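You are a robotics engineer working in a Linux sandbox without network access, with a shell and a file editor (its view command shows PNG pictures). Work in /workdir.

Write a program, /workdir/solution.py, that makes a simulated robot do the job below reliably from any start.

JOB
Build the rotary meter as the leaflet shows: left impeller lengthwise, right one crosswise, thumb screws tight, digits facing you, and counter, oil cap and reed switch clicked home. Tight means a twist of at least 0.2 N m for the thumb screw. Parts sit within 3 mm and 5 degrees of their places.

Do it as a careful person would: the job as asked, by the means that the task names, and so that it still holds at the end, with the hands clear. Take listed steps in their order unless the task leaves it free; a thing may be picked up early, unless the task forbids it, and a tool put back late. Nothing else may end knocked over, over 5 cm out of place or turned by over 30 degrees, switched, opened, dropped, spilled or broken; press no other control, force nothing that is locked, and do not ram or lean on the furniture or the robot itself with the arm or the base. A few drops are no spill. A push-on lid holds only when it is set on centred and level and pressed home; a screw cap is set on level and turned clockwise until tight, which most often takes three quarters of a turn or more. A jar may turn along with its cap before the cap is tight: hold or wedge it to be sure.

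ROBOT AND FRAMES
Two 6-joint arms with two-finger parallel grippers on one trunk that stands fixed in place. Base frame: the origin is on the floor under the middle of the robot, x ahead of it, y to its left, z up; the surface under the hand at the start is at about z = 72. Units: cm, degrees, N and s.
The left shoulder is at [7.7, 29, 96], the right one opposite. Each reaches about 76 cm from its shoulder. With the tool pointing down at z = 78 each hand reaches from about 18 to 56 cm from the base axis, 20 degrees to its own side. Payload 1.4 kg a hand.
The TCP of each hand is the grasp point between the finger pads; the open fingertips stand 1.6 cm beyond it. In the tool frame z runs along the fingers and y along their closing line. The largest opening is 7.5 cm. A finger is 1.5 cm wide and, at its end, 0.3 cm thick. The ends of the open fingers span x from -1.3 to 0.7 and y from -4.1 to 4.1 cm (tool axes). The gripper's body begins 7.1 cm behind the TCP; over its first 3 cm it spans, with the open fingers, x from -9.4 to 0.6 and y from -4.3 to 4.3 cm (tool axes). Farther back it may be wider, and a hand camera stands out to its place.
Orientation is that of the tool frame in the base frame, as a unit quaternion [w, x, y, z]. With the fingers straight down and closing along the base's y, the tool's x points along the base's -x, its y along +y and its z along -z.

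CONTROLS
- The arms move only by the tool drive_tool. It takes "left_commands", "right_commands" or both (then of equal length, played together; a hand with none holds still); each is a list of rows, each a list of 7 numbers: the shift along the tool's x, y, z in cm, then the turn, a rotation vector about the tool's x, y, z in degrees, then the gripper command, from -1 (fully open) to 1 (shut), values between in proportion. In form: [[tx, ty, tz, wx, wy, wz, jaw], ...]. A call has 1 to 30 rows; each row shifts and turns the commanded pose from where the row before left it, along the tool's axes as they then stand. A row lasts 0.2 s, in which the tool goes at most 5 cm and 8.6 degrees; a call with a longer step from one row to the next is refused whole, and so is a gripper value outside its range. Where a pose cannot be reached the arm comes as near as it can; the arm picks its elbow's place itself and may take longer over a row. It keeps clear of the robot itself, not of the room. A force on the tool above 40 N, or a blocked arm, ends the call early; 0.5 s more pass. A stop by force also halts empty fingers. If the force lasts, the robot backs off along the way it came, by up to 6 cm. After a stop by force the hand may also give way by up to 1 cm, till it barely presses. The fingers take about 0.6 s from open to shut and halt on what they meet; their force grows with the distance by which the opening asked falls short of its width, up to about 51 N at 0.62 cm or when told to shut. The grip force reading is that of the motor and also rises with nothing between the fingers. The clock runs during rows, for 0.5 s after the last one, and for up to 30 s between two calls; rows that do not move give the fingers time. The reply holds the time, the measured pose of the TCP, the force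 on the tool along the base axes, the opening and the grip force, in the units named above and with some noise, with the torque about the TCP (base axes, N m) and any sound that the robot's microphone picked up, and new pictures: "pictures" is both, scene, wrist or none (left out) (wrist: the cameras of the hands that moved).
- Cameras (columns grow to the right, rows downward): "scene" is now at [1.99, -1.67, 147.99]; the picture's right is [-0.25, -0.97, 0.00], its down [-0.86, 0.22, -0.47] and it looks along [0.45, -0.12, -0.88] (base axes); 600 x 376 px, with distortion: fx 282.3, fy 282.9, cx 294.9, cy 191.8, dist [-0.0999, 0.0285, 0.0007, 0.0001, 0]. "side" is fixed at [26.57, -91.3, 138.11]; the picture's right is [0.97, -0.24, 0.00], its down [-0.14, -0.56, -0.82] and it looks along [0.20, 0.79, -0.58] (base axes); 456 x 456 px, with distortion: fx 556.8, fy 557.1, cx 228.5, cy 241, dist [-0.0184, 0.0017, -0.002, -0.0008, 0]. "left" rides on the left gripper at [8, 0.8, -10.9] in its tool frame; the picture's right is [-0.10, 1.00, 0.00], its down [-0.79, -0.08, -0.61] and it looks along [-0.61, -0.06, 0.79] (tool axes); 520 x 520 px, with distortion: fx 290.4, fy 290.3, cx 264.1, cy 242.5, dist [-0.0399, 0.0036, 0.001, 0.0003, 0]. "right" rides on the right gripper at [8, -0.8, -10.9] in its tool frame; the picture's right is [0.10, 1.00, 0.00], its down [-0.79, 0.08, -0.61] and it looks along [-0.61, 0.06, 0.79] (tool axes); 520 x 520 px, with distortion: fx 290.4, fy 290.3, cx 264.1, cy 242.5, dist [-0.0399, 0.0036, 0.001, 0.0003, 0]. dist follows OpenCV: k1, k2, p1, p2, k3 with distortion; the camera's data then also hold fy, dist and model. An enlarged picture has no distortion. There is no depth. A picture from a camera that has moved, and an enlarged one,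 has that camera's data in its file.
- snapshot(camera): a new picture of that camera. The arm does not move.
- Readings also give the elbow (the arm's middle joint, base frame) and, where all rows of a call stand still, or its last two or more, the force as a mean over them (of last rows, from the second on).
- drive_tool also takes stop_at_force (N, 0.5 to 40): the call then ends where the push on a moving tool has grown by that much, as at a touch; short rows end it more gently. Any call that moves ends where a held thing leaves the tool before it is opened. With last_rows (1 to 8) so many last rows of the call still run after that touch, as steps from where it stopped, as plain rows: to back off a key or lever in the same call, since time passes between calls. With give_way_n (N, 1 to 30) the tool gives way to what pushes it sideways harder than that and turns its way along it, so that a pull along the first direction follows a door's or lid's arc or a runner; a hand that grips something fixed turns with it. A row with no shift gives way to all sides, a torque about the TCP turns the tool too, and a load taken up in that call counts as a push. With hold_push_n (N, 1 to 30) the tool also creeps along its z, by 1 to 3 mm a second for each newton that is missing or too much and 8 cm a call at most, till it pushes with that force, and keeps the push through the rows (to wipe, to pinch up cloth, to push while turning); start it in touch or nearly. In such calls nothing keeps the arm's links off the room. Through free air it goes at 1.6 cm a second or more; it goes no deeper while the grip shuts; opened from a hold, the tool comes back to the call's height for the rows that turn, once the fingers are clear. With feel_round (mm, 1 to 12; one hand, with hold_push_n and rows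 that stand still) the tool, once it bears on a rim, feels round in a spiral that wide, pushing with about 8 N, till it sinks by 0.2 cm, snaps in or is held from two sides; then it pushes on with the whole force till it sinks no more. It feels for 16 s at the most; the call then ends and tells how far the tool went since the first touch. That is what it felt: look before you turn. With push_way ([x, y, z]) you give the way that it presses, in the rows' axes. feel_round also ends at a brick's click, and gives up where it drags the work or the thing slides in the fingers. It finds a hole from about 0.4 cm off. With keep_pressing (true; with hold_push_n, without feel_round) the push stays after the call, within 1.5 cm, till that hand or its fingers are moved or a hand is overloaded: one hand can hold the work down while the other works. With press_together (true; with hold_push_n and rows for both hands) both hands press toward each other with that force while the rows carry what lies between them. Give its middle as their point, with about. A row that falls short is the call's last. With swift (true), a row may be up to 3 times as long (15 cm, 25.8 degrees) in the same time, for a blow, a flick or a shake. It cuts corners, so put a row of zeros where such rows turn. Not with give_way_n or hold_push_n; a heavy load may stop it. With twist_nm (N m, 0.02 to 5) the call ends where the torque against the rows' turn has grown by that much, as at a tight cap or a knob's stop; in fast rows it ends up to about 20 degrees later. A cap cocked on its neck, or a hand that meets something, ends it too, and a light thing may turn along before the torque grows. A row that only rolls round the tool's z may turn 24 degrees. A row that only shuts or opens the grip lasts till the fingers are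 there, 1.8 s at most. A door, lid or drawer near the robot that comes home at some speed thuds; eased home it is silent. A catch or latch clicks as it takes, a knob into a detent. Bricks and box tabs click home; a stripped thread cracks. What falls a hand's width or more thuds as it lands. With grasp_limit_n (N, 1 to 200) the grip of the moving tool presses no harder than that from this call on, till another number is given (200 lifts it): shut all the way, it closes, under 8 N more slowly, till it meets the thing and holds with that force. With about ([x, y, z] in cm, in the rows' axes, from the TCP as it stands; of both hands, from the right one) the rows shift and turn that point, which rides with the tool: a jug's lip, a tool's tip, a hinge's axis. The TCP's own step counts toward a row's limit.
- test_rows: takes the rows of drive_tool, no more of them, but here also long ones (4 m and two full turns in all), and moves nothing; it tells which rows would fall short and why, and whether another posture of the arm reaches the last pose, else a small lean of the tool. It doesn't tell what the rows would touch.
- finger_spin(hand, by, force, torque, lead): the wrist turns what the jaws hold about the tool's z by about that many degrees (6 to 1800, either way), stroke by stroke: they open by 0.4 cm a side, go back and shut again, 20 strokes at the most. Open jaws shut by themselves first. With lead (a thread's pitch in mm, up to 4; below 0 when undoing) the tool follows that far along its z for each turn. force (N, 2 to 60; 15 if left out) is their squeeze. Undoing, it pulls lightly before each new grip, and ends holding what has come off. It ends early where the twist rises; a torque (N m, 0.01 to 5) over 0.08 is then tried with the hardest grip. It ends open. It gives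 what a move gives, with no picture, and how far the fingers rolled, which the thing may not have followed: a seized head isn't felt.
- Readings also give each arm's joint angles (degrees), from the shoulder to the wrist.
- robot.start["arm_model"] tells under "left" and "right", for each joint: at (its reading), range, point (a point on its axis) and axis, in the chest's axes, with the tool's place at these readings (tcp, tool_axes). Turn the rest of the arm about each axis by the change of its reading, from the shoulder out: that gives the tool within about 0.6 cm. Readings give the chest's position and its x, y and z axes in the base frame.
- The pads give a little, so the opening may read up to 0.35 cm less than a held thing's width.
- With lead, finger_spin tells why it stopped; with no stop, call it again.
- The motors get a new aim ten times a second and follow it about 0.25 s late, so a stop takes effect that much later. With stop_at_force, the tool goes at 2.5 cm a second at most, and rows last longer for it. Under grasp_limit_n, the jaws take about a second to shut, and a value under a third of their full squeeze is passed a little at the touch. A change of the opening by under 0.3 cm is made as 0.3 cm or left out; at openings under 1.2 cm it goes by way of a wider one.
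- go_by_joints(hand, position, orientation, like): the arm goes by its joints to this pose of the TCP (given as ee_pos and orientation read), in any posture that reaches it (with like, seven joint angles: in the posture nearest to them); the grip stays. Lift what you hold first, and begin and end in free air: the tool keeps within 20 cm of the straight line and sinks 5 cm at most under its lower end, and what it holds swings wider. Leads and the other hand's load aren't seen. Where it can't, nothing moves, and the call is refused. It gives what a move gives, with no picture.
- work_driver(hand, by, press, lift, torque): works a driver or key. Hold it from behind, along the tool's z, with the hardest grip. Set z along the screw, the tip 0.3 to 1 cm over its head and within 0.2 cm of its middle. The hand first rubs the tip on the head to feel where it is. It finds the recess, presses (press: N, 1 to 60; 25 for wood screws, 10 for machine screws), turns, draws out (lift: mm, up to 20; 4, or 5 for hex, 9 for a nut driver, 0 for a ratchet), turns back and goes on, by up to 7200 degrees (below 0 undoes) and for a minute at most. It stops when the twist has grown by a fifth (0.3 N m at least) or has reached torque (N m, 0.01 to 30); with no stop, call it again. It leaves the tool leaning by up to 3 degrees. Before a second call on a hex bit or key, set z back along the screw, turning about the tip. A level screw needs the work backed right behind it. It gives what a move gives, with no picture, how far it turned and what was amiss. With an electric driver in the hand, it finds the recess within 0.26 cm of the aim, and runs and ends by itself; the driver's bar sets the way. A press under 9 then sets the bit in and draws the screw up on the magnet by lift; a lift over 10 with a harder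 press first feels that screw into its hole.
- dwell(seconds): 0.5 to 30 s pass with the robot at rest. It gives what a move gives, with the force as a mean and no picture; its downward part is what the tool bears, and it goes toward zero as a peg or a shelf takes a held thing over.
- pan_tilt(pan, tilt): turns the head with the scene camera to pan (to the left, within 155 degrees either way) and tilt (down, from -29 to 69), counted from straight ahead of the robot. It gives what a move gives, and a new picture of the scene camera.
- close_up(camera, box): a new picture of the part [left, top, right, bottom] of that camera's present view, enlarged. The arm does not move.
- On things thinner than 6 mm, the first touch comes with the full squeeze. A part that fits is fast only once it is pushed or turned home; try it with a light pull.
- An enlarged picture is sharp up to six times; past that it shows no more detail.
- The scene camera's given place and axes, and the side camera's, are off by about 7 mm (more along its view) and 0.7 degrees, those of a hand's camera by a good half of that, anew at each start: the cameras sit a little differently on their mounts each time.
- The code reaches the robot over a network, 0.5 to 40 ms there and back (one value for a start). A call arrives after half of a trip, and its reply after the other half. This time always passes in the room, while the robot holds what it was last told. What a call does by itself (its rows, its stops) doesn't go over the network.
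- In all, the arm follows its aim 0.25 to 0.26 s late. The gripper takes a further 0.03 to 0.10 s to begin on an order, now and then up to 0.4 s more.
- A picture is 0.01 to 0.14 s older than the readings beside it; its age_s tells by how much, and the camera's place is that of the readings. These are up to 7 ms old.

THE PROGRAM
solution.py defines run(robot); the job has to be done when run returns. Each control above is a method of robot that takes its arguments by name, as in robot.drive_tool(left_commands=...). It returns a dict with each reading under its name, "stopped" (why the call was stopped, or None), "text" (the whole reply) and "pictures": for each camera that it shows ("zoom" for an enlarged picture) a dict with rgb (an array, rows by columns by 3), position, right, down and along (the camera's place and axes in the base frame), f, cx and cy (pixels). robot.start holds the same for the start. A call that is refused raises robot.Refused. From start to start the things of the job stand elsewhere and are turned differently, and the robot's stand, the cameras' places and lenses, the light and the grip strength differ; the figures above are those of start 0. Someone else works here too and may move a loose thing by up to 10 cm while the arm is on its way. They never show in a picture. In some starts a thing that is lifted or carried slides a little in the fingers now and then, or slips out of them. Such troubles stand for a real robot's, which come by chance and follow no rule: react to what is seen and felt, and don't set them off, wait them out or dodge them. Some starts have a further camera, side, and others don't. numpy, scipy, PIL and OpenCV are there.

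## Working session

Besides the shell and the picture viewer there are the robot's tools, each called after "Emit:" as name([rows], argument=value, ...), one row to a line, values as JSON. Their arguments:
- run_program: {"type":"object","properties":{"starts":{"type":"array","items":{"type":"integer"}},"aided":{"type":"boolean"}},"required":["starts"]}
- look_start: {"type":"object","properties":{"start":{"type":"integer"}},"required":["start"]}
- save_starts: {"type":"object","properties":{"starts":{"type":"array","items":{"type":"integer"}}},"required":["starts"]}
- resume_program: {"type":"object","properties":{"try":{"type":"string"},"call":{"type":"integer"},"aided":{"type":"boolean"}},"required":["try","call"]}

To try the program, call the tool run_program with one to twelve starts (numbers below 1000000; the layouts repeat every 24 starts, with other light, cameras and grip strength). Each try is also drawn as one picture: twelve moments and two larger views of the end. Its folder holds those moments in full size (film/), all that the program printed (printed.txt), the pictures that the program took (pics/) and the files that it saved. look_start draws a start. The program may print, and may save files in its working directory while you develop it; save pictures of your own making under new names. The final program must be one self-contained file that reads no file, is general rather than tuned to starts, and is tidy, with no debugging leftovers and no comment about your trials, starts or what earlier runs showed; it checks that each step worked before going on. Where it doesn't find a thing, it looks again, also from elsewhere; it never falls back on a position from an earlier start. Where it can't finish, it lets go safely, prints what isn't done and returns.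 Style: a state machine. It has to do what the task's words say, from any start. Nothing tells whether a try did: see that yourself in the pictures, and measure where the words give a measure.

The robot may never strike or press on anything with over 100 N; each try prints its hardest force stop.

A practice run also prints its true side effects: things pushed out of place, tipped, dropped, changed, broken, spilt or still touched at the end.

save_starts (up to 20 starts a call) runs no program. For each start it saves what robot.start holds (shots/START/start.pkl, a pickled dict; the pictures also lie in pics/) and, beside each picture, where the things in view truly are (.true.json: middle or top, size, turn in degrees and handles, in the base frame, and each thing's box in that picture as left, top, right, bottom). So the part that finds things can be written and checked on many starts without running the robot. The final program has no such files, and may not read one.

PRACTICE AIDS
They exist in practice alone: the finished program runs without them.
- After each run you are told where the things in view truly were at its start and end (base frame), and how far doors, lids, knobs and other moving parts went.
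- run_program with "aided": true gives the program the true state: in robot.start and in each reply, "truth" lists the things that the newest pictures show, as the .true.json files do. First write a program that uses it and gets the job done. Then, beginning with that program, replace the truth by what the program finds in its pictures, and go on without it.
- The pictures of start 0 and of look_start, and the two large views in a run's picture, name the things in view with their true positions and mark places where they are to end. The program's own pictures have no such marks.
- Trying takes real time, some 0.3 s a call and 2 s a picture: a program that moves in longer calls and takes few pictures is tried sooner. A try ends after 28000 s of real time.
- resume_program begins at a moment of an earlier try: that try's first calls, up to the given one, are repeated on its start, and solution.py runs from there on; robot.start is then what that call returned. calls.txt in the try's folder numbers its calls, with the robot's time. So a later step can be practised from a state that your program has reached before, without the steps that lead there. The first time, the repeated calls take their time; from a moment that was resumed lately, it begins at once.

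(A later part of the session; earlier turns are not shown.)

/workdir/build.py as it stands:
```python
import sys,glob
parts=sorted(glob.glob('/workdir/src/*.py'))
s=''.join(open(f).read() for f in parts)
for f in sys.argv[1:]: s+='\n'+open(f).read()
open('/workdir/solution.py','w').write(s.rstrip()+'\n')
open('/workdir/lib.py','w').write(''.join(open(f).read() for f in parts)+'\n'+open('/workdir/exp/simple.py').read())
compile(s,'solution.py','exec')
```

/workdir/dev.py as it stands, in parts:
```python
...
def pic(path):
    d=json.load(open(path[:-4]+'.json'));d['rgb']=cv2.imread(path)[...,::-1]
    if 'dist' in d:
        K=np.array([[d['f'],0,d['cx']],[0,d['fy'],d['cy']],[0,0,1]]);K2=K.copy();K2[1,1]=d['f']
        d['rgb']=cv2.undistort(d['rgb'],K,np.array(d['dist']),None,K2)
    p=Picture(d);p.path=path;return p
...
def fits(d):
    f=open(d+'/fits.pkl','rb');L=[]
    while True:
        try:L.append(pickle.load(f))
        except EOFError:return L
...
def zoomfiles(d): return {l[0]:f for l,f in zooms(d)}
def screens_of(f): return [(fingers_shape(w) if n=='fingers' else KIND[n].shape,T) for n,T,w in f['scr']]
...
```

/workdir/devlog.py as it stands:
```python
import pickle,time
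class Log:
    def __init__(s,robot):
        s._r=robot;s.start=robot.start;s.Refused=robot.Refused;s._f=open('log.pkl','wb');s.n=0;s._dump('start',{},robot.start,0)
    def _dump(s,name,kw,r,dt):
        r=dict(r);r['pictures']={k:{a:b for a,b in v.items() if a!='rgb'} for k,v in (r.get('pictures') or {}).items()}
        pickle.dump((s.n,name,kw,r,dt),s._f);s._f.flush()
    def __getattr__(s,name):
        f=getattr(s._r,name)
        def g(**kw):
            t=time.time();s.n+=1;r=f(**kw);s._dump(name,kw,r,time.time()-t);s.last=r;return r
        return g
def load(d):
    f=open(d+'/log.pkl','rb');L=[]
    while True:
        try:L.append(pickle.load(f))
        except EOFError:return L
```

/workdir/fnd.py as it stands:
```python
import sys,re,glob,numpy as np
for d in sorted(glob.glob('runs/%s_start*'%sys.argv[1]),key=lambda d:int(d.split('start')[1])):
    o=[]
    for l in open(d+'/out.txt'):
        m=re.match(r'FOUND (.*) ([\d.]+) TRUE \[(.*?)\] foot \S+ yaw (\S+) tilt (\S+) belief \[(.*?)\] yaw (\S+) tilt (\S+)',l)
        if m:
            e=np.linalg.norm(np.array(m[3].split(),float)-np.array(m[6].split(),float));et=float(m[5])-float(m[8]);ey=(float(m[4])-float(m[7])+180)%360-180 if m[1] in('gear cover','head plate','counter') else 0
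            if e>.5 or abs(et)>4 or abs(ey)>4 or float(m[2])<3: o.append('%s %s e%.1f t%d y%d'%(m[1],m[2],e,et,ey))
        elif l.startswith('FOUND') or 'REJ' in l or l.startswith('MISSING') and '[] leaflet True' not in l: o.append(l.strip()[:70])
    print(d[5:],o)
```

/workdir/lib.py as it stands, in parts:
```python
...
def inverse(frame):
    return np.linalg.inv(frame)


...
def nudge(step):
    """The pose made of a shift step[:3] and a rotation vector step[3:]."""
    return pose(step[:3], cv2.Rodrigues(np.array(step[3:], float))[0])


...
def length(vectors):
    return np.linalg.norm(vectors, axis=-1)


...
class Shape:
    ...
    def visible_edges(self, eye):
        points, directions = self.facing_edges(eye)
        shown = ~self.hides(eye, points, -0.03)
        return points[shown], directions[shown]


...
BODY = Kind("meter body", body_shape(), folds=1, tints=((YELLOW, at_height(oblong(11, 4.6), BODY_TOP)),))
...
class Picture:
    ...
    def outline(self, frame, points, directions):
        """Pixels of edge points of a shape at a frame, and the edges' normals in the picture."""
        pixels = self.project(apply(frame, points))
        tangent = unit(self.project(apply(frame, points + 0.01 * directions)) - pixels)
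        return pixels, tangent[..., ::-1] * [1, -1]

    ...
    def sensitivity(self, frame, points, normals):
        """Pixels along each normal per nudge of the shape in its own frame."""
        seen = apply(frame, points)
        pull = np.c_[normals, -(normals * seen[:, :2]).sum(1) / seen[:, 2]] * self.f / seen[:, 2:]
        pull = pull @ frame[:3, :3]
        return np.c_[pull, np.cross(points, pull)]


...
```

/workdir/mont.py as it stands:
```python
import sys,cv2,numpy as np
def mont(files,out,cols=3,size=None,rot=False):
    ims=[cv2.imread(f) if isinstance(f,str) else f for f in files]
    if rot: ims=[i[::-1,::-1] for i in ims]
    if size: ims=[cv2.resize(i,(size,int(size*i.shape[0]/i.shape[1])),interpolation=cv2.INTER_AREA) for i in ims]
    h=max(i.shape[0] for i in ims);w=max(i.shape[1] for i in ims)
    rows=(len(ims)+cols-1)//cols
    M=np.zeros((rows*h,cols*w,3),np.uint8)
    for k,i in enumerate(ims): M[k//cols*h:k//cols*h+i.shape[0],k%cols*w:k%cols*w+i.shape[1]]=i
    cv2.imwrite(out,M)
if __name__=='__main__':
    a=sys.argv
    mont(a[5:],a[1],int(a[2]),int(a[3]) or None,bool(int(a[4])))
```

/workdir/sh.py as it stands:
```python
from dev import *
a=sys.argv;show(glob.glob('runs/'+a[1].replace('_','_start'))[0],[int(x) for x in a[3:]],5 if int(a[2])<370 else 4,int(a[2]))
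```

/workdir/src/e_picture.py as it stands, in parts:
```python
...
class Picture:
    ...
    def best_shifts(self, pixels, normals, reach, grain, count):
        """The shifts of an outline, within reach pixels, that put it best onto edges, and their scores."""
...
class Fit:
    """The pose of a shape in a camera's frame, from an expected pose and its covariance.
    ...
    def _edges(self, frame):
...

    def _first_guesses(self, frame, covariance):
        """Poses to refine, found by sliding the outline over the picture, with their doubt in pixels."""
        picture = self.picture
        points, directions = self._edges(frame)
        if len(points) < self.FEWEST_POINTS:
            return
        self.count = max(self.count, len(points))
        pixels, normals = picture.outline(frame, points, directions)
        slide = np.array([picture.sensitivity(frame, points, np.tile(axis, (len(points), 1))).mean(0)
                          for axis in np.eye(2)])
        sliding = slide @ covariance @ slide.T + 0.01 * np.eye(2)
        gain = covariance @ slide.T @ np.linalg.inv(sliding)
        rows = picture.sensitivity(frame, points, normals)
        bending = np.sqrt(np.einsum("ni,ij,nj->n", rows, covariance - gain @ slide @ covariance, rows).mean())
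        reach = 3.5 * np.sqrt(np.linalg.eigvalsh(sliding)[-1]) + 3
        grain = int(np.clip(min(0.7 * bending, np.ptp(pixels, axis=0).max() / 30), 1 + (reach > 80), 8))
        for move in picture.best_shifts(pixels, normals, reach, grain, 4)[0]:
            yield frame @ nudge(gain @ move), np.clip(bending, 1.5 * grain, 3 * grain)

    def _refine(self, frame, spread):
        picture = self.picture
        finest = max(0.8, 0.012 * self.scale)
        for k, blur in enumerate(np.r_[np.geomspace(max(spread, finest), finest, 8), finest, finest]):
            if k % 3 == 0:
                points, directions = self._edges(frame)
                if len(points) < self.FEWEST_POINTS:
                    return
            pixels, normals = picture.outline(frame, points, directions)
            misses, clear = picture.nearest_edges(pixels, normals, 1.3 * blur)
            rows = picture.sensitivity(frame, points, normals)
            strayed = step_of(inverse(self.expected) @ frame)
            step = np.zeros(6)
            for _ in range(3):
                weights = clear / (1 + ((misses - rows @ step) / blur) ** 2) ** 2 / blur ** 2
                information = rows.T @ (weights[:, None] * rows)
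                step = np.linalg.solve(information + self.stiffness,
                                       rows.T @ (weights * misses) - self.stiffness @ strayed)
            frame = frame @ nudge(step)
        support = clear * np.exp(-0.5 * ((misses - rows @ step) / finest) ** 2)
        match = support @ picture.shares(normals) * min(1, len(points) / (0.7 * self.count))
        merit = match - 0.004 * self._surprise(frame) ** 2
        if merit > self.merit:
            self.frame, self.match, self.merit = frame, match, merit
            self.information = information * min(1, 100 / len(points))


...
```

```bash
cd /workdir && cat exp/cell0.py; cat exp/e7.py; ls exp runs; python3 fnd.py 016
```

```text
import pickle
OUT=open('out.txt','w',buffering=1);FITS=open('fits.pkl','wb')
np.set_printoptions(precision=2,suppress=True,linewidth=220)
def say(*a): print(*a,file=OUT)
class Head:
    def __init__(s,belief,stated): s.belief=belief;s.pose=stated
    def jacobian(s): return np.zeros((6,len(s.belief.covariance)))
    def note_camera(s,st): s.pose=st
def tpose(t): return pose([*t['centre'][:2],t['foot_top_z'][0]])@turn('z',t['yaw']*DEG)
KINDS=[IMPELLER,IMPELLER,DOWEL,DOWEL,PLATE,BEARING,BEARING,GEAR,GEAR,MAGNET,COVER,SCREW,SCREW,COUNTER,CAP,REED]
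class Cell:
    def __init__(s,robot):
        s.robot=robot;s.belief=b=Belief();s.arms=[Arm(robot,h,b) for h in('left','right')]
        s.head=Head(b,stated_camera(robot.start['pictures']['scene']));s.scene=Camera(robot,'scene',b,np.eye(4),doubt((.5,.5,.9),.5),s.head)
        s.body=Thing(b,BODY);s.rack=Thing(b,RACK);s.parts=[Thing(b,k) for k in KINDS]
    def things(s): return [t for t in(s.body,s.rack,*s.parts) if t.found]
    def clutter(s,*skip): return Clutter(np.vstack([apply(t.pose,t.shape.skin) for t in s.things() if t not in skip and not isinstance(t.parent,Arm)]))
    def parkq(s,a): return np.array([-60*a.linkage.mirror,-15,110,70,0,0])*DEG
    def park(s,a): a.follow(s.clutter().route(a,s.parkq(a)),rest=0,free=False)
    def travel(s,a,T): return a.follow(s.clutter().route(a,a.linkage.joints(T) if T.ndim==2 else T),rest=2)
    def match(s,cam,pic,t,least=.4):
        rows=t.jacobian_from(cam);view=inverse(cam.pose);exp=view@t.pose
        sight=apply(inverse(t.pose),t.middle)-inverse(exp)[:3,3]
        floor=doubt(.012,.15);floor[:3,:3]+=np.outer(sight,sight)*.004**2
        prior=rows@s.belief.covariance@rows.T+floor
        scr=[o for o in s.things()+[a.fingers for a in s.arms] if o is not t and length(np.cross(o.middle-t.middle,unit(t.middle-cam.pose[:3,3])))<(length(np.ptp(o.shape.corners,axis=0))+length(np.ptp(t.shape.corners,axis=0)))/2]
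        f=Fit(pic,t.shape,exp,prior,[(o.shape,view@o.pose) for o in scr],t.kind.spins)
        ok=f.match>least and f.surprise<7;st=step_of(inverse(exp)@f.frame)
        g=gap_between(t.pose,cam.pose@f.frame)/[1,1,1,DEG,DEG,DEG]
        say('   #%d %s %s m%.2f n%d s%.1f'%(s.robot.n,cam.name,t.kind.name,f.match,f.count,f.surprise),g,'' if ok else 'REJ')
        pickle.dump(dict(n=s.robot.n,cam=cam.name,name=t.kind.name,exp=exp,frame=f.frame,prior=prior,match=f.match,scr=[(o.kind.name,view@o.pose,o.parent.width if o.kind.name=='fingers' else 0) for o in scr],w=t.parent.width if isinstance(t.parent,Arm) else None),FITS);FITS.flush()
        if ok: s.belief.learn(rows,prior,st,f.information)
        return ok
    def look(s,cam,things,margin=1.,also=()):
        for a in s.arms: a.fingers.shape=fingers_shape(a.width)
        P=np.vstack([apply(t.pose,t.shape.corners[t.shape.corners[:,2]>-3]) for t in things])
        pic=cam.picture_of(P,margin)
        return [s.match(cam,pic,t) for t in(*things,*also)]
    def truth(s,t):
        c=[x for x in s.robot.last.get('truth',[]) if x['name']==t.kind.name]
        if not c: return say('   truth none')
        x=min(c,key=lambda x:length(x['centre']-t.middle));say('   TRUTH',t.kind.name,'in body',apply(inverse(s.B),x['centre']),'foot %.1f yaw %d tilt %d'%(x['foot_top_z'][0]-72,x['yaw'],x['tilt']),'belief',apply(inverse(s.body.pose),t.middle),'yaw %.1f'%(yaw_of(s.B@inverse(s.body.pose)@t.pose)/DEG))
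    def begin(s):
        r=s.robot
        for a in s.arms: a.follow(timed(a.linkage,np.linspace(a.joints,s.parkq(a),20),20));a.anchor()
        s.B=B=body_from_truth(r.start['truth']);d=B[:3,3]-s.head.pose[:3,3]
        R=r.pan_tilt(pan=float(np.arctan2(d[1],d[0])/DEG),tilt=float(min(68,np.arctan2(-d[2],length(d[:2]))/DEG)));s.head.pose=stated_camera(R['pictures']['scene'])
        s.body.put(B,doubt((1,1,.02),(.05,.05,1)));s.rack.put(np.eye(4),doubt((.1,.1,.02),.1),s.body);s.body.found=s.rack.found=True
        for x in R['truth']:
            t=[t for t in s.parts if t.kind.name==x['name'] and not t.found]
            if t and x['tilt']<10: t[0].put(tpose(x),doubt((.5,.5,.03),(2,2,5) if t[0].kind in(SCREW,DOWEL) else (.3,.3,5)));t[0].found=True
        s.look(s.scene,[s.body],2)
        for a in s.arms:
            a.open_to(4)
            for k,(yaw,pitch) in enumerate(((-40,20),(40,10))):
                d=s.body.middle-a.linkage.base;az=np.arctan2(d[1],d[0]);rr=min(length(d[:2])-5,46)
                s.travel(a,tp([*(a.linkage.base[:2]+rr*unit(d[:2])),88],az/DEG+yaw,pitch))
                s.look(a.camera,[a.fingers],.3);s.look(a.camera,[s.body],3)
            s.park(a)
    def plan(s,t,seat,entry):
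        c=s.clutter(t);G=grasps_of(t.kind);best=(np.inf,)
        for a in s.arms:
            up=(abs(G.frames[...,2,2]+1)<.35)
            A=c.grasp_costs(a,t.kind,t.pose,1.5,up);Bc=c.grasp_costs(a,t.kind,seat,entry+.5,up&np.isfinite(A).any(1)[:,None])
            A,Bc=(x.reshape(len(x),-1,G.period) for x in(A,Bc));tot=A.min(1)+Bc.min(1);i,j=np.unravel_index(tot.argmin(),tot.shape)
            if tot[i,j]<best[0]:
                y0,y1=(x[i,:,j].argmin()*G.period+j for x in(A,Bc));best=(tot[i,j],a,G.frames[i,y0],G.widths[i],turn('z',(YAWS[y1]-YAWS[y0])*DEG))
        if np.isfinite(best[0]): say('PLAN',t.kind.name,'cost %.2f'%best[0],best[1].side,'pitch %.0f'%(180-tilt_of(best[2])/DEG),'h',apply(best[2],PINCH),best[1].linkage.joints(t.pose@best[2])/DEG,best[1].linkage.joints(seat@best[4]@best[2])/DEG)
        return best
    def st(s,a,tag,goal=None,point=PINCH):
        r=a.reply;say(' %s #%d t%.0f'%(tag,s.robot.n,r['t']),'' if goal is None else gap_between(a.pose@pose(point),goal@pose(point))/[1,1,1,DEG,DEG,DEG],'F',r.get(a.side+'_mean force',a.reading('ft_force')),'w',a.width,r['stopped'] or '',[l for l in r['text'].split('\n') if not l.startswith(('left','right','t:','chest','head'))] or '')
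    def above(s,a,goal,point,rise): return a.solve(shift(z=rise)@goal,point,a.FINE,a.linkage.joints(goal))
    def square(s,a,goal,point,rise,used,tol=1.0):
        for i in range(3):
            e=gap_between(a.linkage.tool(a.solve(goal,point,used)),goal)/DEG
            if length(e[3:5])<tol and (5 in used or abs(e[5])<4): break
            say('   square',e[3:]);a.ease(s.above(a,goal,point,rise))
    def trim(s,a,goal,point,used,tol):
        for i in range(6):
            q=a.solve(goal,point,used);T=a.linkage.tool(a.solve(goal,point,a.SHOULDER));e=gap_between(T@pose(point),goal@pose(point))
            say('   arc',e/[1,1,1,DEG,DEG,DEG])
            if length(e[:3])<tol and(5 not in used or abs(e[5])<.6*DEG) or i==5: return i
            q[1]=a.joints[1];a.follow([q])
    def onarc(s,a,goal,point,used,rise):
        q=a.solve(goal,point,used);q[1]+=rise/a.linkage.jacobian(q,point)[2,1];return q
    def pick(s,a,t,G,w,lift=True):
        for o in s.arms:
            if o is not a and abs(o.joints-s.parkq(o)).max()>.2: s.park(o)
        goal=lambda z=0:shift(z=z)@t.pose@G;used=a.FINE_WITH_ROLL if t.kind.grips[0][2] else a.FINE
        top=apply(t.pose,t.shape.corners)[:,2].max()-apply(goal(),hand_corners(w)[0])[:,2].min()
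        a.open_to(min(7.5,w+2.5));s.travel(a,s.above(a,goal(),PINCH,top+2.2));s.st(a,'view',goal(top+2.2))
        s.look(a.camera,[t],1.5)
        a.open_to(opening_for(w));s.square(a,goal(),PINCH,top+1.5,used,1.5)
        a.ease(a.solve(goal(top+.5),PINCH,used));s.st(a,'near',goal(top+.5))
        s.look(a.camera,[t],.8,[a.fingers])
        a.ease(s.onarc(a,goal(),PINCH,used,.4));s.st(a,'down',goal());s.look(a.camera,[t],.6);s.trim(a,goal(),PINCH,used,.1)
        for i in range(3):
            if gap_between(a.pose,goal())[2]>-.1: break
            a.ease(a.solve(goal(),PINCH,a.SHOULDER));s.st(a,'dip',goal())
        if not lift: return
        a.open_to(0);a.relax(1,grasp_limit_n=200);s.st(a,'shut',goal())
        t.hand_to(a);a.held=t;t.loosen(doubt((.05,.15,.03),(2,1.5,3),t.frame[:3,:3]))
        a.ease(a.solve(shift(z=2.5)@a.pose,t.frame[:3,3],a.FINE));s.st(a,'lift')
        s.look(a.camera,[t],.6,[a.fingers]);s.truth(t);say('   in hand',step_of(t.frame@G)/[1,1,1,DEG,DEG,DEG])
    def place(s,a,t,seat,entry,refs,push):
        goal=lambda z:shift(z=z)@seat()@inverse(t.frame);used=a.FINE_WITH_ROLL if t.kind.folds else a.FINE
        P=lambda:apply(t.frame,(0,0,.8*(t.kind is IMPELLER)));H=lambda:apply(inverse(seat()),t.pose[:3,3])[2]
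        up=2.2+.8*(t.kind is IMPELLER)
        s.travel(a,s.above(a,goal(entry),P(),up));s.st(a,'hover',goal(entry+up),P());t.loosen(doubt(.05,.5));s.look(a.camera,refs,1.,[t])
        s.square(a,goal(entry),P(),up-.5,used)
        for attempt in range(4):
            a.ease(s.onarc(a,goal(entry),P(),used,.55));s.st(a,'low',goal(entry+.55),P())
            s.look(a.camera,[t],.5)
            for i in range(3):
                s.look(a.camera,refs,.5)
                if not s.trim(a,goal(entry),P(),used,.07 if i==0 else .09): break
            s.truth(t)
            a.ease(a.solve(goal(entry),P(),a.SHOULDER),a.solve(goal(entry-.8),P(),a.FINE),free=False);s.st(a,'DIP',goal(entry),P())
            if H()<entry-.3: break
            s.look(a.camera,refs,.5,[t]);s.truth(t);s.st(a,'BLOCKED',goal(entry),P())
        if entry>1.7: a.glide(goal(-.3),1.6,free=False)
        else: a.ease(a.solve(goal(-.3),P(),a.FINE),free=False)
        s.st(a,'in',goal(0),P());s.truth(t)
        if H()>.2: a.press(5,P(),2);s.st(a,'shake',goal(0),P());s.truth(t)
        for f in push:
            a.press(f,P());s.st(a,'press %d'%f,goal(0),P());s.truth(t)
        a.relax();s.st(a,'relax',goal(0),P())
    def release(s,a,t,w,refs):
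        t.hand_to(s.body);a.held=None;t.built=True
        a.open_to(max(1.7,w+.9));a.relax(1);s.st(a,'open');t.loosen(doubt(.1,1.5))
        top=apply(t.pose,t.shape.corners)[:,2].max()-apply(a.pose,hand_corners(w)[0])[:,2].min()
        a.ease(a.solve(shift(z=top+1)@a.pose,PINCH,a.FINE));s.look(a.camera,refs+[t],.5);s.truth(t)
def run(robot):
    say(list(robot.start.keys()),list((robot.start.get('pictures') or {}).keys()))
    L=load('/workdir/runs/013_start0');st=L[0][3]
    robot.start.setdefault('arm_model',st['arm_model'])
    robot.start['pictures']={k:robot.snapshot(camera=k)['pictures'][k] for k in('scene','left','right')}
    robot.start['truth']=st['truth']
    robot=Log(robot);c=Cell(robot)
    for a in c.arms:a.anchor()
    c.begin()
    for t in c.parts:
        if t.found and (abs(apply(inverse(c.B),t.middle))[:2]<(7,3)).all():
            t.put(inverse(c.B)@t.pose,doubt(.1,1),c.body);t.built=True
    steps=[(GEAR,shift(-1.6,0,7.7),2.7,[10]),(GEAR,shift(1.6,0,7.7),2.7,[10]),(MAGNET,shift(-1.6,0,9.1),1.3,[10]),(COVER,shift(0,0,7.3),3.1,[10]),(SCREW,shift(-5.3,-.4,5.9),5.4,[3]),
      (COUNTER,shift(-1.6,0,11.3),.8,[5,10,15,20,28]),(CAP,shift(2.5,1.3,11.3),.9,[5,10,15,20,28]),(REED,shift(-1.6,.6,13.5),1.4,[5,10,15,20,28])]
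    for kind,S,entry,push in steps:
        P=[(c.plan(t,c.body.pose@S,entry),t) for t in c.parts if t.kind is kind and t.found and not t.built]
        if not P: continue
        p,t=min(P,key=lambda p:p[0][0])
        if len(p)==1: say('NOPLAN',kind.name);continue
        _,a,G,w,spin=p;refs=[c.body]+[o for o in c.parts if o.built and o.kind in(PLATE,COVER,COUNTER)]
        refs=refs[-2:]
        c.pick(a,t,G,w);c.place(a,t,lambda:c.body.pose@S@spin,entry,refs,push)
        if kind is SCREW:
            c.release(a,t,w,refs)
            cl=c.clutter(t);Gs=grasps_of(SCREW);best=(np.inf,)
            for b in c.arms:
                A=cl.grasp_costs(b,SCREW,t.pose,2,abs(Gs.frames[...,2,2]+1)<1e-3);i,j=np.unravel_index(A.argmin(),A.shape)
                if A[i,j]<best[0]:best=(A[i,j],b,Gs.frames[i,j])
            _,a,G=best;say('spin with',a.side,a.linkage.joints(t.pose@G)/DEG)
            c.pick(a,t,G,w,False)
            for k in range(5):
                r=robot.finger_spin(hand=a.side,by=720,force=15,torque=.3,lead=1.0);a._note(r);say(r['text']);c.look(a.camera,refs,.5,[t]);c.truth(t)
            a.aim=a.q;a.open_to(3.4);a.anchor();a.ease(a.solve(shift(z=3)@a.pose,PINCH,a.FINE))
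        else: c.release(a,t,w,refs)
    c.park(a)
exp:
cell0.py
e1.py
e2.py
e3.py
e4.py
e5.py
e6.py
e7.py
e8.py
hooks.py
simple.py

runs:
003_start0
004_start0
005_start0
006_start0
006_start1
007_start0
008_start0
008_start12
008_start5
009_start0
009_start1
009_start10
009_start11
009_start2
009_start3
009_start4
009_start5
009_start6
009_start7
009_start8
009_start9
010_start0
011_start0
012_start0
012_start1
013_start0
013_start21
014_start0
015_start12
016_start13
016_start14
016_start15
016_start16
016_start17
016_start18
016_start19
016_start20
016_start21
016_start22
016_start23
016_start13 ['thumb screw 4.5 e6.8 t-22 y0']
016_start14 ['#20 l body m0.33 n715 s1.7 [0.72 0.02 0.51 -2.03 0.11 2.68] REJ', '#23 l body m0.37 n726 s2.1 [0.5 -2. 1.61 -3.05 -1.06 2.21] REJ']
016_start15 []
016_start16 ['#20 l body m0.36 n643 s2.3 [0.64 2.51 -0.48 3.55 -0.85 -1.33] REJ', '#23 l body m0.26 n684 s1.5 [-0.15 1.99 -1.72 2.84 0.43 0.08] REJ', '#26 l body m0.27 n692 s1.6 [0.1 1.44 -1.81 1.76 1.02 -0.96] REJ', '#29 l body m0.29 n697 s2.4 [0.6 2.41 -1.18 3.15 -1.32 -0.6 ] REJ']
016_start17 ['impeller 6.8 e3.9 t0 y0', 'magnet coupling 2.9 e0.1 t-1 y0', '#23 l body m0.35 n715 s3.0 [-0.41 -0.39 -0.09 -0.13 0.48 -0.34] REJ', '#26 l body m0.37 n688 s3.5 [-0.05 -0.33 -0.09 -0.2 0.9 -0.21] REJ', '#29 l body m0.36 n692 s2.8 [-0.34 -0.3 -0.12 0.31 0.43 -0.05] REJ']
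016_start18 []
016_start19 ["MISSING ['magnet coupling'] leaflet True", '#28 r body m0.25 n717 s1.8 [0.65 1.83 0.61 2.42 -1.68 0.91] REJ', '#31 r body m0.35 n725 s2.9 [0.47 0.96 1.05 0.79 -1.61 -3.25] REJ']
016_start20 ['#27 l body m0.31 n679 s2.4 [1.82 3.09 -1.12 3.99 -1.3 1.36] REJ', '#30 l body m0.29 n706 s1.7 [0.6 2.29 -1.8 3.28 0.36 1.47] REJ', '#33 l body m0.34 n682 s2.2 [0.87 2.33 -1.7 3.58 0.24 2.2 ] REJ', '#36 l body m0.33 n693 s1.9 [0.84 2.54 -1.59 3.07 -0.52 1.54] REJ']
016_start21 []
016_start22 []
016_start23 []
```

View /workdir/start0/pics/000_side.png

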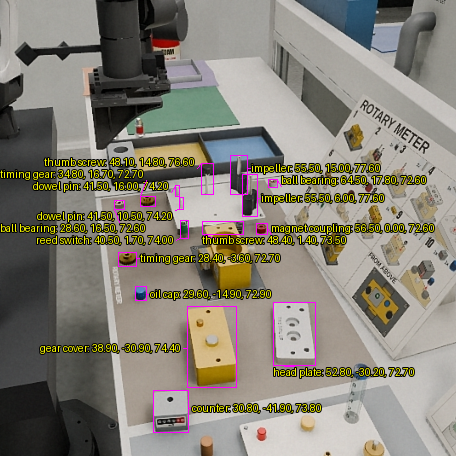

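```bash
cd /workdir && cat dev.py && ./py sh.py 016_16 440 20 23 26 29 && cat runs/016_start16/out.txt | tail -12
```

```text
import sys;sys.path.insert(0,'/workdir')
from lib import *
import json,glob,pickle,time
from devlog import load
from mont import mont
np.set_printoptions(precision=2,suppress=True,linewidth=200)
def pic(path):
    d=json.load(open(path[:-4]+'.json'));d['rgb']=cv2.imread(path)[...,::-1]
    if 'dist' in d:
        K=np.array([[d['f'],0,d['cx']],[0,d['fy'],d['cy']],[0,0,1]]);K2=K.copy();K2[1,1]=d['f']
        d['rgb']=cv2.undistort(d['rgb'],K,np.array(d['dist']),None,K2)
    p=Picture(d);p.path=path;return p
def zooms(d):
    L=[l for l in load(d) if l[1]=='close_up'];F=sorted(glob.glob(d+'/pics/*zoom.png'),key=lambda f:int(f.split('/')[-1].split('_')[0]))
    return list(zip(L,F))
def draw(p,items,up=1,im=None,screens=False):
    if im is None: im=cv2.resize(p.rgb[...,::-1].astype(np.uint8),None,fx=up,fy=up,interpolation=cv2.INTER_CUBIC)
    for k,(sh,T) in enumerate(items):
        P,D=sh.visible_edges(inverse(T)[:3,3])
        if screens:
            for s2,T2 in items:
                if T2 is not T and len(P): P=P[~s2.hides(inverse(T2)[:3,3],apply(inverse(T2)@T,P),0.0)]
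        for u,v in (p.project(apply(T,P))+.5)*up-.5:
            if abs(u)+abs(v)<1e4: cv2.circle(im,(int(u*16),int(v*16)),14,[(255,0,255),(0,255,0),(0,0,255),(255,255,0)][k%4],-1,cv2.LINE_AA,4)
    return im
def rectify(p,T,z,x0,x1,y0,y1,s=60):
    X,Y=np.meshgrid(np.arange(x0,x1,1/s),np.arange(y1,y0,-1/s))
    g=p.project(apply(T,np.stack([X,Y,X*0+z],-1).reshape(-1,3))).reshape(*X.shape,2).astype(np.float32)
    im=cv2.remap(p.rgb[...,::-1].astype(np.uint8),g,None,cv2.INTER_CUBIC)
    for x in range(int(np.ceil(x0)),int(x1)+1):
        for y in range(int(np.ceil(y0)),int(y1)+1):
            c=(int(round((x-x0)*s)),int(round((y1-y)*s)));cv2.drawMarker(im,c,(0,0,255) if x%5==0 and y%5==0 else (255,120,0),cv2.MARKER_CROSS,11 if x==0 and y==0 else 4)
    return im
def cov(*s): s=np.array(s,float);s[3:]*=DEG;return np.diag(s**2)
def fit_geometry(make,params,free,views,iters=6,spreads=(4,3,2,1.5,1.2,1.2),prior=None,fix_pose=False):
    """views: list of [picture, frame, screens]; numeric shape derivatives via nearest edge points"""
    from scipy.spatial import cKDTree
    for it in range(iters):
        sh=make(**params);alts=[make(**{**params,k:params[k]+0.01}) for k in free];n=len(free)
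        H=np.eye(n)*4;g=np.zeros(n);store=[];sp=spreads[min(it,len(spreads)-1)];res=[]
        for v in views:
            p,T=v[:2];eye=inverse(T)[:3,3];P,D=sh.visible_edges(eye);ok=p.holds(p.project(apply(T,P)))
            for s2,T2 in v[2]: ok&=~s2.hides(inverse(T2)[:3,3],apply(inverse(T2)@T,P),0.1)
            P,D=P[ok],D[ok];px_,nr=p.outline(T,P,D);m,c=p.nearest_edges(px_,nr,sp*1.3);J=p.sensitivity(T,P,nr);G=np.zeros((len(P),n))
            for k,a in enumerate(alts):
                if len(a.edges)==len(sh.edges): A=a.edges[cKDTree(sh.edges[:,0]).query(P)[1],0]
                else:
                    A,DA=a.facing_edges(eye);i=cKDTree(np.c_[A,DA*.3]).query(np.c_[P,D*.3])[1];t=unit(D+DA[i]);A=A[i]-t*((A[i]-P)*t).sum(1)[:,None]
                G[:,k]=(np.clip((A-P)/0.01,-2,2)*J[:,:3]).sum(1)
            w=c/(1+(m/sp)**2)**2;Hp=J.T@(w[:,None]*J)+np.eye(6)*1e-1;gp=J.T@(w*m)
            if len(v)>3: Hp=Hp+v[4];gp=gp-v[4]@step_of(inverse(v[3])@T)
            if fix_pose: Hp=Hp+1e12*np.eye(6)
            X=G.T@(w[:,None]*J);Hi=np.linalg.inv(Hp)
            H+=G.T@(w[:,None]*G)-X@Hi@X.T;g+=G.T@(w*m)-X@Hi@gp;store.append((Hi,gp,X));res.append((c*np.exp(-.5*m**2)).mean())
        d=np.linalg.solve(H,g)
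        for k,x in zip(free,d):params[k]+=x
        for v,(Hi,gp,X) in zip(views,store): v[1]=v[1]@nudge(Hi@(gp-X.T@d))
    sd=np.sqrt(np.diag(np.linalg.inv(H)))
    print('match %.2f'%np.mean(res),', '.join('%s=%.3f'%(k,params[k])+('?' if s>0.02 else '') for k,s in zip(free,sd)))
    return params
def raw(path):
    d=json.load(open(path[:-4]+'.json'));d['rgb']=cv2.imread(path)[...,::-1];return d
def survey(s):
    d=sorted(glob.glob(f'runs/009_start{s}')+glob.glob(f'runs/XXX_start{s}'))[0]
    Z=zooms(d);p=Picture(stitched([raw(f) for l,f in Z[1:7]]));tr={}
    for l in load(d):
        for t in l[3].get('truth',[]): tr.setdefault((t['name'],round(t['centre'][0]),round(t['centre'][1])),t)
    p.truth=list(tr.values());p.B=body_from_truth(p.truth);p.Z=Z;p.dir=d
    return p
def moves(d,h):
    L=load(d);st=L[0][3];k=Linkage(st,h);T=read_tool(st,h);q0=k.joints(T);a0=q0;out=[]
    for n,name,kw,r,dt in L[1:]:
        if name=='go_by_joints' and kw['hand']==h: T=pose(kw['position'],Rotation.from_quat(np.roll(kw['orientation'],-1)).as_matrix());A=[k.joints(T)]
        elif name!='drive_tool' or h+'_commands' not in kw: continue
        else:
            A=[]
            for row in kw[h+'_commands']: T=T@nudge(np.array(row[:6])*[1,1,1,DEG,DEG,DEG]);A.append(k.joints(T))
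        q=k.joints(read_tool(r,h));out.append(dict(n=n,A=np.array(A)/DEG,a0=a0/DEG,q0=q0/DEG,q=q/DEG,kw=kw,r=r,name=name,k=k));q0=q;a0=A[-1]
    return out
def fits(d):
    f=open(d+'/fits.pkl','rb');L=[]
    while True:
        try:L.append(pickle.load(f))
        except EOFError:return L
KIND={k.name:k for k in list(globals().values()) if isinstance(k,Kind)};KIND['body']=BODY
@functools.cache
def zoomfiles(d): return {l[0]:f for l,f in zooms(d)}
def screens_of(f): return [(fingers_shape(w) if n=='fingers' else KIND[n].shape,T) for n,T,w in f['scr']]
def views(ds,name,least=.3,cam=None):
    return [[pic(zoomfiles(d)[f['n']]),f['frame'],screens_of(f)] for d in ds for f in fits(d) if f['name']==name and f['match']>least]
def overlay(p,shape,T,scr,im=None,col=(255,0,255)):
    if im is None: im=np.ascontiguousarray(p.rgb[...,::-1].astype(np.uint8))
    P,D=shape.visible_edges(inverse(T)[:3,3])
    for s2,T2 in scr:
        if len(P):P=P[~s2.hides(inverse(T2)[:3,3],apply(inverse(T2)@T,P),0.04)]
    for u,v in p.project(apply(T,P)):
        if abs(u)+abs(v)<1e4: cv2.circle(im,(int(u*16),int(v*16)),12,col,-1,cv2.LINE_AA,4)
    return im
def show(d,ns,cols=4,size=None):
    F=fits(d);ims=[]
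    for n in ns:
        p=pic(zoomfiles(d)[n]);im=np.ascontiguousarray(p.rgb[...,::-1].astype(np.uint8))
        for k,f in enumerate([f for f in F if f['n']==n]): overlay(p,fingers_shape(f['w']) if f['name']=='fingers' else KIND[f['name']].shape,f['frame'],screens_of(f),im,[(255,0,255),(0,255,0),(0,0,255),(255,255,0)][k%4])
        if im.shape[0]==im.shape[1]: im=np.ascontiguousarray(im[::-1,::-1])
        cv2.putText(im,str(n),(5,22),0,.7,(0,0,255),2);ims.append(im)
    mont(ims,'/tmp/m.png',min(cols,len(ims)),size)
@functools.cache
def surveyed(s):
    p=survey(s);f=Fit(p,BODY.shape,inverse(p.stated)@p.B,doubt(1,(.4,.4,1)));p.T=f.frame;p.m=f.match;return p
def tpose(t,k):
    return pose(t['centre'])@turn('z',t['yaw']*DEG)@shift(z=-k.shape.middle[2])
FOUND thumb screw 5.4 TRUE [-10.7 3.2 0.8] foot -1.4 yaw -172 tilt 83 belief [-10.78 3.02 0.89] yaw -178 tilt 83
FOUND dowel pin 4.5 TRUE [-26.5 -5. 2.2] foot 0.4 yaw 0 tilt 0 belief [-26.48 -4.95 2.2 ] yaw -0 tilt 2
FOUND dowel pin 4.3 TRUE [-21. -5. 2.2] foot 0.4 yaw 0 tilt 0 belief [-21.04 -5. 2.2 ] yaw 0 tilt 1
MISSING [] leaflet True
	#19 l fingers m0.83 n224 s2.5 [0.71 -0.23 0.36 0.14 0.2 0.19] 
	#20 l body m0.36 n643 s2.3 [0.64 2.51 -0.48 3.55 -0.85 -1.33] REJ
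	#22 l fingers m0.81 n224 s0.7 [0.01 -0. -0.01 -0.12 0.04 -0.06] 
	#23 l body m0.26 n684 s1.5 [-0.15 1.99 -1.72 2.84 0.43 0.08] REJ
	#25 l fingers m0.83 n224 s0.3 [0. 0. 0. -0.03 0.01 -0.05] 
	#26 l body m0.27 n692 s1.6 [0.1 1.44 -1.81 1.76 1.02 -0.96] REJ
	#28 l fingers m0.81 n224 s0.2 [0. -0. 0. -0.01 0.01 -0.01] 
	#29 l body m0.29 n697 s2.4 [0.6 2.41 -1.18 3.15 -1.32 -0.6 ] REJ
```

View /tmp/m.png

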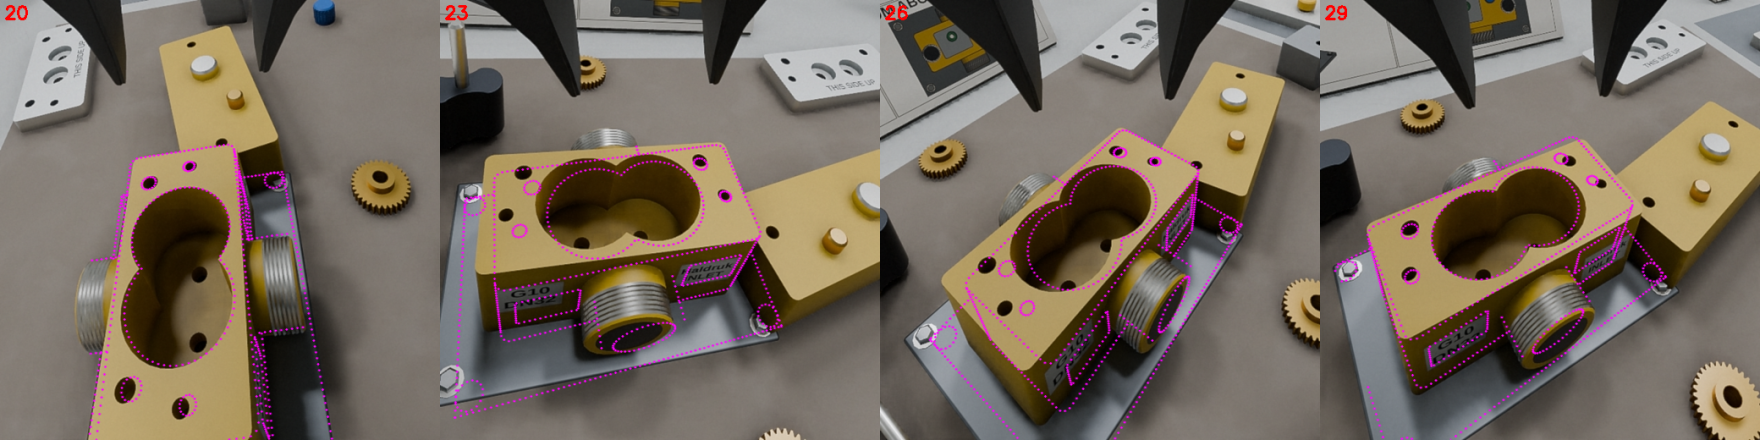

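```bash
cd /workdir && cat > /tmp/t1.py <<'E'
from dev import *
for d in sorted(glob.glob('runs/016_*'))[:12]:
    out=[]
    for f in fits(d):
        if f['name']!='meter body' or f['cam']=='scene': continue
        p=pic(zoomfiles(d)[f['n']]);frame=f['exp'];C=f['prior']
        P,D=BODY.shape.visible_edges(inverse(frame)[:3,3]);px_,nr=p.outline(frame,P,D)
        slide=np.array([p.sensitivity(frame,P,np.tile(a,(len(P),1))).mean(0) for a in np.eye(2)])
        S=slide@C@slide.T;gain=C@slide.T@np.linalg.inv(S);rows=p.sensitivity(frame,P,nr)
        root=np.linalg.cholesky(C-gain@slide@C+1e-10*np.eye(6))
        print(d,f['n'],'%.2f'%f['match'],np.linalg.svd(rows@root/np.sqrt(len(rows)))[1][:4],np.sqrt(np.linalg.eigvalsh(S)))
E
./py /tmp/t1.py | head -40
```

```text
runs/016_start13 20 0.79 [4.36 2.94 0.99 0.54] [44.78 58.27]
runs/016_start13 23 0.84 [0.86 0.56 0.24 0.23] [4.22 6.72]
runs/016_start13 28 0.81 [3.56 3.13 0.77 0.53] [34.73 53.5 ]
runs/016_start13 31 0.82 [0.72 0.52 0.25 0.21] [3.58 5.99]
runs/016_start14 20 0.33 [4.49 2.95 1.05 0.56] [42.42 53.96]
runs/016_start14 23 0.37 [4.53 3.12 0.91 0.53] [45.19 57.01]
runs/016_start14 26 0.86 [4.45 3.05 0.95 0.53] [44.3 54.9]
runs/016_start14 29 0.87 [0.75 0.49 0.22 0.21] [3.13 6.2 ]
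runs/016_start14 33 0.83 [3.58 3.1  0.77 0.53] [34.85 53.51]
runs/016_start14 36 0.82 [0.7  0.5  0.24 0.2 ] [3.5  5.77]
runs/016_start15 19 0.82 [4.44 3.19 1.05 0.62] [40.24 54.08]
runs/016_start15 22 0.84 [0.82 0.55 0.24 0.21] [3.96 6.54]
runs/016_start15 26 0.83 [3.65 3.14 0.74 0.52] [34.81 52.92]
runs/016_start15 29 0.79 [0.75 0.52 0.26 0.21] [3.64 6.01]
runs/016_start16 20 0.36 [4.79 3.28 1.1  0.6 ] [44.05 56.99]
runs/016_start16 23 0.26 [4.6  3.14 0.9  0.53] [42.3  54.13]
runs/016_start16 26 0.27 [4.23 2.99 0.9  0.51] [40.54 50.77]
runs/016_start16 29 0.29 [4.29 3.05 0.88 0.51] [40.88 51.63]
runs/016_start17 20 0.40 [4.32 2.91 1.02 0.57] [47.67 62.09]
runs/016_start17 23 0.35 [0.84 0.57 0.26 0.25] [4.43 7.2 ]
runs/016_start17 26 0.37 [0.85 0.6  0.27 0.23] [4.51 7.82]
runs/016_start17 29 0.36 [0.82 0.58 0.25 0.23] [4.48 7.72]
runs/016_start18 20 0.84 [4.31 2.93 0.98 0.54] [44.61 58.76]
runs/016_start18 23 0.89 [0.83 0.55 0.24 0.22] [4.29 6.78]
runs/016_start18 28 0.83 [3.55 3.05 0.77 0.51] [34.88 52.67]
runs/016_start18 31 0.82 [0.68 0.49 0.23 0.2 ] [3.42 5.74]
runs/016_start19 20 0.77 [4.64 3.02 1.04 0.55] [44.42 56.54]
runs/016_start19 23 0.77 [0.85 0.55 0.25 0.23] [4.23 7.37]
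runs/016_start19 28 0.25 [3.53 3.07 0.76 0.52] [34.2  52.81]
runs/016_start19 31 0.35 [3.29 2.91 0.74 0.51] [31.37 48.83]
runs/016_start19 34 0.48 [3.39 3.18 0.71 0.53] [33.39 52.43]
runs/016_start19 37 0.72 [0.68 0.48 0.22 0.21] [2.45 4.71]
runs/016_start19 42 0.78 [1.39 0.88 0.41 0.31] [4.77 9.14]
runs/016_start20 27 0.31 [4.44 3.02 1.   0.55] [45.54 60.16]
runs/016_start20 30 0.29 [4.28 3.03 0.88 0.53] [45.81 59.84]
runs/016_start20 33 0.34 [4.14 2.97 0.92 0.54] [44.94 58.47]
runs/016_start20 36 0.33 [4.04 2.92 0.86 0.51] [43.95 57.44]
runs/016_start21 20 0.83 [4.73 3.08 1.02 0.55] [43.98 57.64]
runs/016_start21 23 0.86 [0.83 0.56 0.24 0.22] [4.12 6.61]
runs/016_start21 27 0.87 [3.69 3.14 0.72 0.51] [35.38 53.29]
```

```bash
cd /workdir && python3 - <<'E'
import re
s=open('src/e_picture.py').read()
a=s.index('    def _first_guesses(');b=s.index('    def _refine(')
new='''    def _first_guesses(self, frame, covariance):
        """Poses to refine, found by sliding outlines over the picture, with their doubt in pixels.

        Where the pose is very doubtful, outlines are drawn for a grid of poses: along the two ways that slide
        the outline, and the two that bend it most.
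        """
        picture = self.picture
        points, directions = self._edges(frame)
        if len(points) < self.FEWEST_POINTS:
            return []
        self.count = max(self.count, len(points))
        pixels, normals = picture.outline(frame, points, directions)
        slide = np.array([picture.sensitivity(frame, points, np.tile(axis, (len(points), 1))).mean(0)
                          for axis in np.eye(2)])
        root = np.linalg.cholesky(covariance + 1e-9 * np.eye(6))
        _, slides, axes = np.linalg.svd(slide @ root)
        sliding, others = np.split(axes @ root.T, [2])
        rows = picture.sensitivity(frame, points, normals) / np.sqrt(len(points))
        _, bends, axes = np.linalg.svd(rows @ others.T, full_matrices=False)
        ways = np.vstack([sliding, axes[:2] @ others])
        strides = np.maximum(np.r_[80 / slides, 4.5 / bends[:2]], (1.7, 1.7, 1, 1))
        reach = min(3.5, 0.6 * strides[0]) * slides[0] + 3
        bending = min(length(bends), 0.8 * strides[2] * bends[0])
        grain = int(np.clip(min(0.7 * bending, np.ptp(pixels, axis=0).max() / 30), 1 + (reach > 80), 8))
        grid = [mix for mix in np.array(list(itertools.product(range(-3, 4), repeat=4))) * strides
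                if mix @ mix < 3.8 ** 2]
        every = 1 + 2 * (len(grid) * len(points) > 20000)
        guesses = []
        for mix in grid:
            trial = frame @ nudge(mix @ ways)
            outline = picture.outline(trial, points[::every], directions[::every])
            guesses += [(score, trial, move) for move, score in zip(*picture.best_shifts(*outline, reach, grain, 4))]
        gain = sliding.T @ np.linalg.inv(slide @ sliding.T)
        return [(trial @ nudge(gain @ move), np.clip(bending, 1.5 * grain, 3 * grain))
                for _, trial, move in sorted(guesses, key=lambda guess: -guess[0])[:4 + 2 * (len(grid) > 1)]]

'''
open('src/e_picture.py','w').write(s[:a]+new+s[b:])
E
python3 build.py && cat > /tmp/t1.py <<'E'
from dev import *
for d in sorted(glob.glob('runs/016_*'))[:12]:
    out=[]
    for f in fits(d):
        if f['name']!='meter body': continue
        p=pic(zoomfiles(d)[f['n']]);t=time.time();g=Fit(p,BODY.shape,f['exp'],f['prior'],screens_of(f))
        if f['cam']!='scene':out.append('%.2f>%.2f s%.1f %.1fs'%(f['match'],g.match,g.surprise,time.time()-t))
    print(d[-2:],' | '.join(out))
E
./py /tmp/t1.py
```

```text
13 0.79>0.79 s3.2 0.4s | 0.84>0.84 s2.7 0.1s | 0.81>0.82 s3.3 0.3s | 0.82>0.82 s1.7 0.1s
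14 0.33>0.83 s2.6 0.4s | 0.37>0.89 s2.7 0.4s | 0.86>0.86 s2.8 0.4s | 0.87>0.87 s2.8 0.1s | 0.83>0.84 s2.4 0.3s | 0.82>0.82 s1.0 0.1s
15 0.82>0.82 s1.2 0.4s | 0.84>0.84 s3.0 0.1s | 0.83>0.83 s3.4 0.4s | 0.79>0.79 s2.0 0.1s
16 0.36>0.77 s3.7 0.4s | 0.26>0.83 s3.6 0.4s | 0.27>0.84 s3.6 0.4s | 0.29>0.83 s3.6 0.4s
17 0.40>0.80 s2.6 0.4s | 0.35>0.35 s3.0 0.2s | 0.37>0.37 s3.5 0.1s | 0.36>0.36 s2.8 0.1s
18 0.84>0.84 s0.9 0.4s | 0.89>0.89 s2.6 0.1s | 0.83>0.83 s6.5 0.3s | 0.82>0.82 s3.2 0.1s
19 0.77>0.77 s1.9 0.4s | 0.77>0.77 s2.2 0.1s | 0.25>0.72 s2.7 0.3s | 0.35>0.70 s2.8 0.3s | 0.48>0.72 s2.7 0.3s | 0.72>0.72 s3.8 0.1s | 0.78>0.95 s0.6 0.1s
20 0.31>0.85 s4.4 0.4s | 0.29>0.85 s4.5 0.4s | 0.34>0.86 s4.5 0.4s | 0.33>0.86 s4.5 0.4s
21 0.83>0.83 s2.8 0.4s | 0.86>0.86 s2.7 0.1s | 0.87>0.87 s1.3 0.4s | 0.81>0.81 s1.2 0.1s
22 0.51>0.85 s3.3 0.4s | 0.87>0.87 s5.2 0.1s | 0.82>0.82 s2.0 0.4s | 0.79>0.79 s1.0 0.1s
23 0.79>0.80 s0.9 0.4s | 0.86>0.86 s1.5 0.1s | 0.88>0.88 s0.6 0.4s | 0.79>0.79 s1.2 0.1s
```

```bash
cd /workdir && for d in runs/015_* runs/016_*; do echo $d $(head -3 $d/out.txt | grep True) $(grep '^\[' $d/out.txt); done; tail -11 runs/016_start18/out.txt; tail -8 runs/016_start19/out.txt
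```

```text
runs/015_start12 True [0.88 -1.11 -0.01 -0.69 -0.18 -0.3 ] [-0.3 -0.34 0.61 0.68 1.86 0.3 ] [-0.81 0.56 -0.26 1.45 3.35 -2.18]
runs/016_start13 True [0.34 0.66 -0.09 0.27 -0.12 0.43] [0.04 0.77 -0.6 3.4 0.59 2.56] [-0.69 0.61 -0.27 4.59 0.66 -1.42]
runs/016_start14 True [0.78 -1.49 0.03 -0.71 0.18 -0.07] [-0.03 0.41 -0.04 2.27 1.3 2.85] [-0.83 0.94 -0.31 2.84 1.77 0.3 ]
runs/016_start15 True [-0.37 -0.55 0.1 -0.6 0.19 0.36] [-0.43 0.37 -0.5 -0.44 1.49 0.74] [1.13 -0.47 0.39 -4.06 0.47 -1.7 ]
runs/016_start16 True [-0.47 0.96 -0.05 0.47 0.24 0.03]
runs/016_start17 True [-0.26 0.78 -0.02 0.52 0.21 -0.01]
runs/016_start18 True [-0.15 -0.05 0.06 -0.22 -0.22 -0.1 ] [-0.33 0.42 -0.56 -0.21 0.38 1.21] [-3.19 2.22 -1.72 6.35 2.5 -0.79]
runs/016_start19 True [1.41 0.45 0.08 0.52 -0.37 -0.18] [-1.27 -0.26 1.09 -1.22 0.06 -0.33] [0.28 0.1 0.27 1.51 -2.12 -2.94]
runs/016_start20 True [0.62 0.48 -0.05 -0.03 -0.25 0.14]
runs/016_start21 True [0.22 1.14 -0.13 0.23 0.02 0.8 ] [-0.4 0.55 -0.99 2.04 1.06 -2.33] [0.34 -0.69 0.8 0.42 -0.47 -1.23]
runs/016_start22 True [0.19 0.6 0.07 -0.53 -0.1 0.36] [-2.02 -0.19 -0.54 -1.04 3.42 0.5 ] [0.33 0. 0.11 0.01 -0.55 -3.03]
runs/016_start23 True [0.53 0.32 0.03 0.17 -0.09 -0.69] [-0.15 0.12 0.18 0.25 -0.03 -0.94] [-0.44 -0.22 0.6 0.27 0.81 0.01]
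MISSING [] leaflet True
	#19 l fingers m0.83 n224 s0.9 [-0.17 0.11 0.04 0.11 -0.15 0.2 ] 
	#20 l body m0.84 n670 s0.9 [-0.09 0.59 0. -0.27 0.8 1.41] 
	#22 l fingers m0.82 n224 s0.3 [0. 0. -0. 0.03 0.04 -0.05] 
	#23 l body m0.89 n683 s2.6 [-0.29 -0.35 -0.06 0.04 0.19 -0.29] 
[-0.33 0.42 -0.56 -0.21 0.38 1.21]
	#27 r fingers m0.83 n224 s2.4 [0.94 -0.09 -0.01 -0.13 0.02 -0.23] 
	#28 r body m0.83 n676 s6.5 [2.02 0.92 1.13 -0.16 -7.37 0.66] 
	#30 r fingers m0.81 n224 s1.2 [0.02 0.03 -0.03 -0.2 0.01 -0.16] 
	#31 r body m0.82 n697 s3.2 [0.19 0.45 0.17 -0.05 -0.36 -0.05] 
[-3.19 2.22 -1.72 6.35 2.5 -0.79]
	#30 r fingers m0.78 n224 s0.9 [0. 0.01 -0.01 -0.01 -0.03 -0.14] 
	#31 r body m0.35 n725 s2.9 [0.47 0.96 1.05 0.79 -1.61 -3.25] REJ
	#33 r fingers m0.72 n224 s1.7 [0.03 0. -0.02 -0.07 -0.23 0.09] 
	#34 r body m0.48 n705 s2.2 [0.66 1.58 0.4 3.16 -0.39 -2.27] 
	#36 r fingers m0.77 n224 s0.4 [0.01 0. -0. -0.05 0.04 -0. ] 
	#37 r body m0.72 n718 s3.8 [0.1 0.15 -0.1 0.32 -0.62 -0.94] 
[0.28 0.1 0.27 1.51 -2.12 -2.94]
	#42 r body m0.78 n417 s2.8 [0.02 0.11 -0.03 -0.55 0.02 -0.38] 
```

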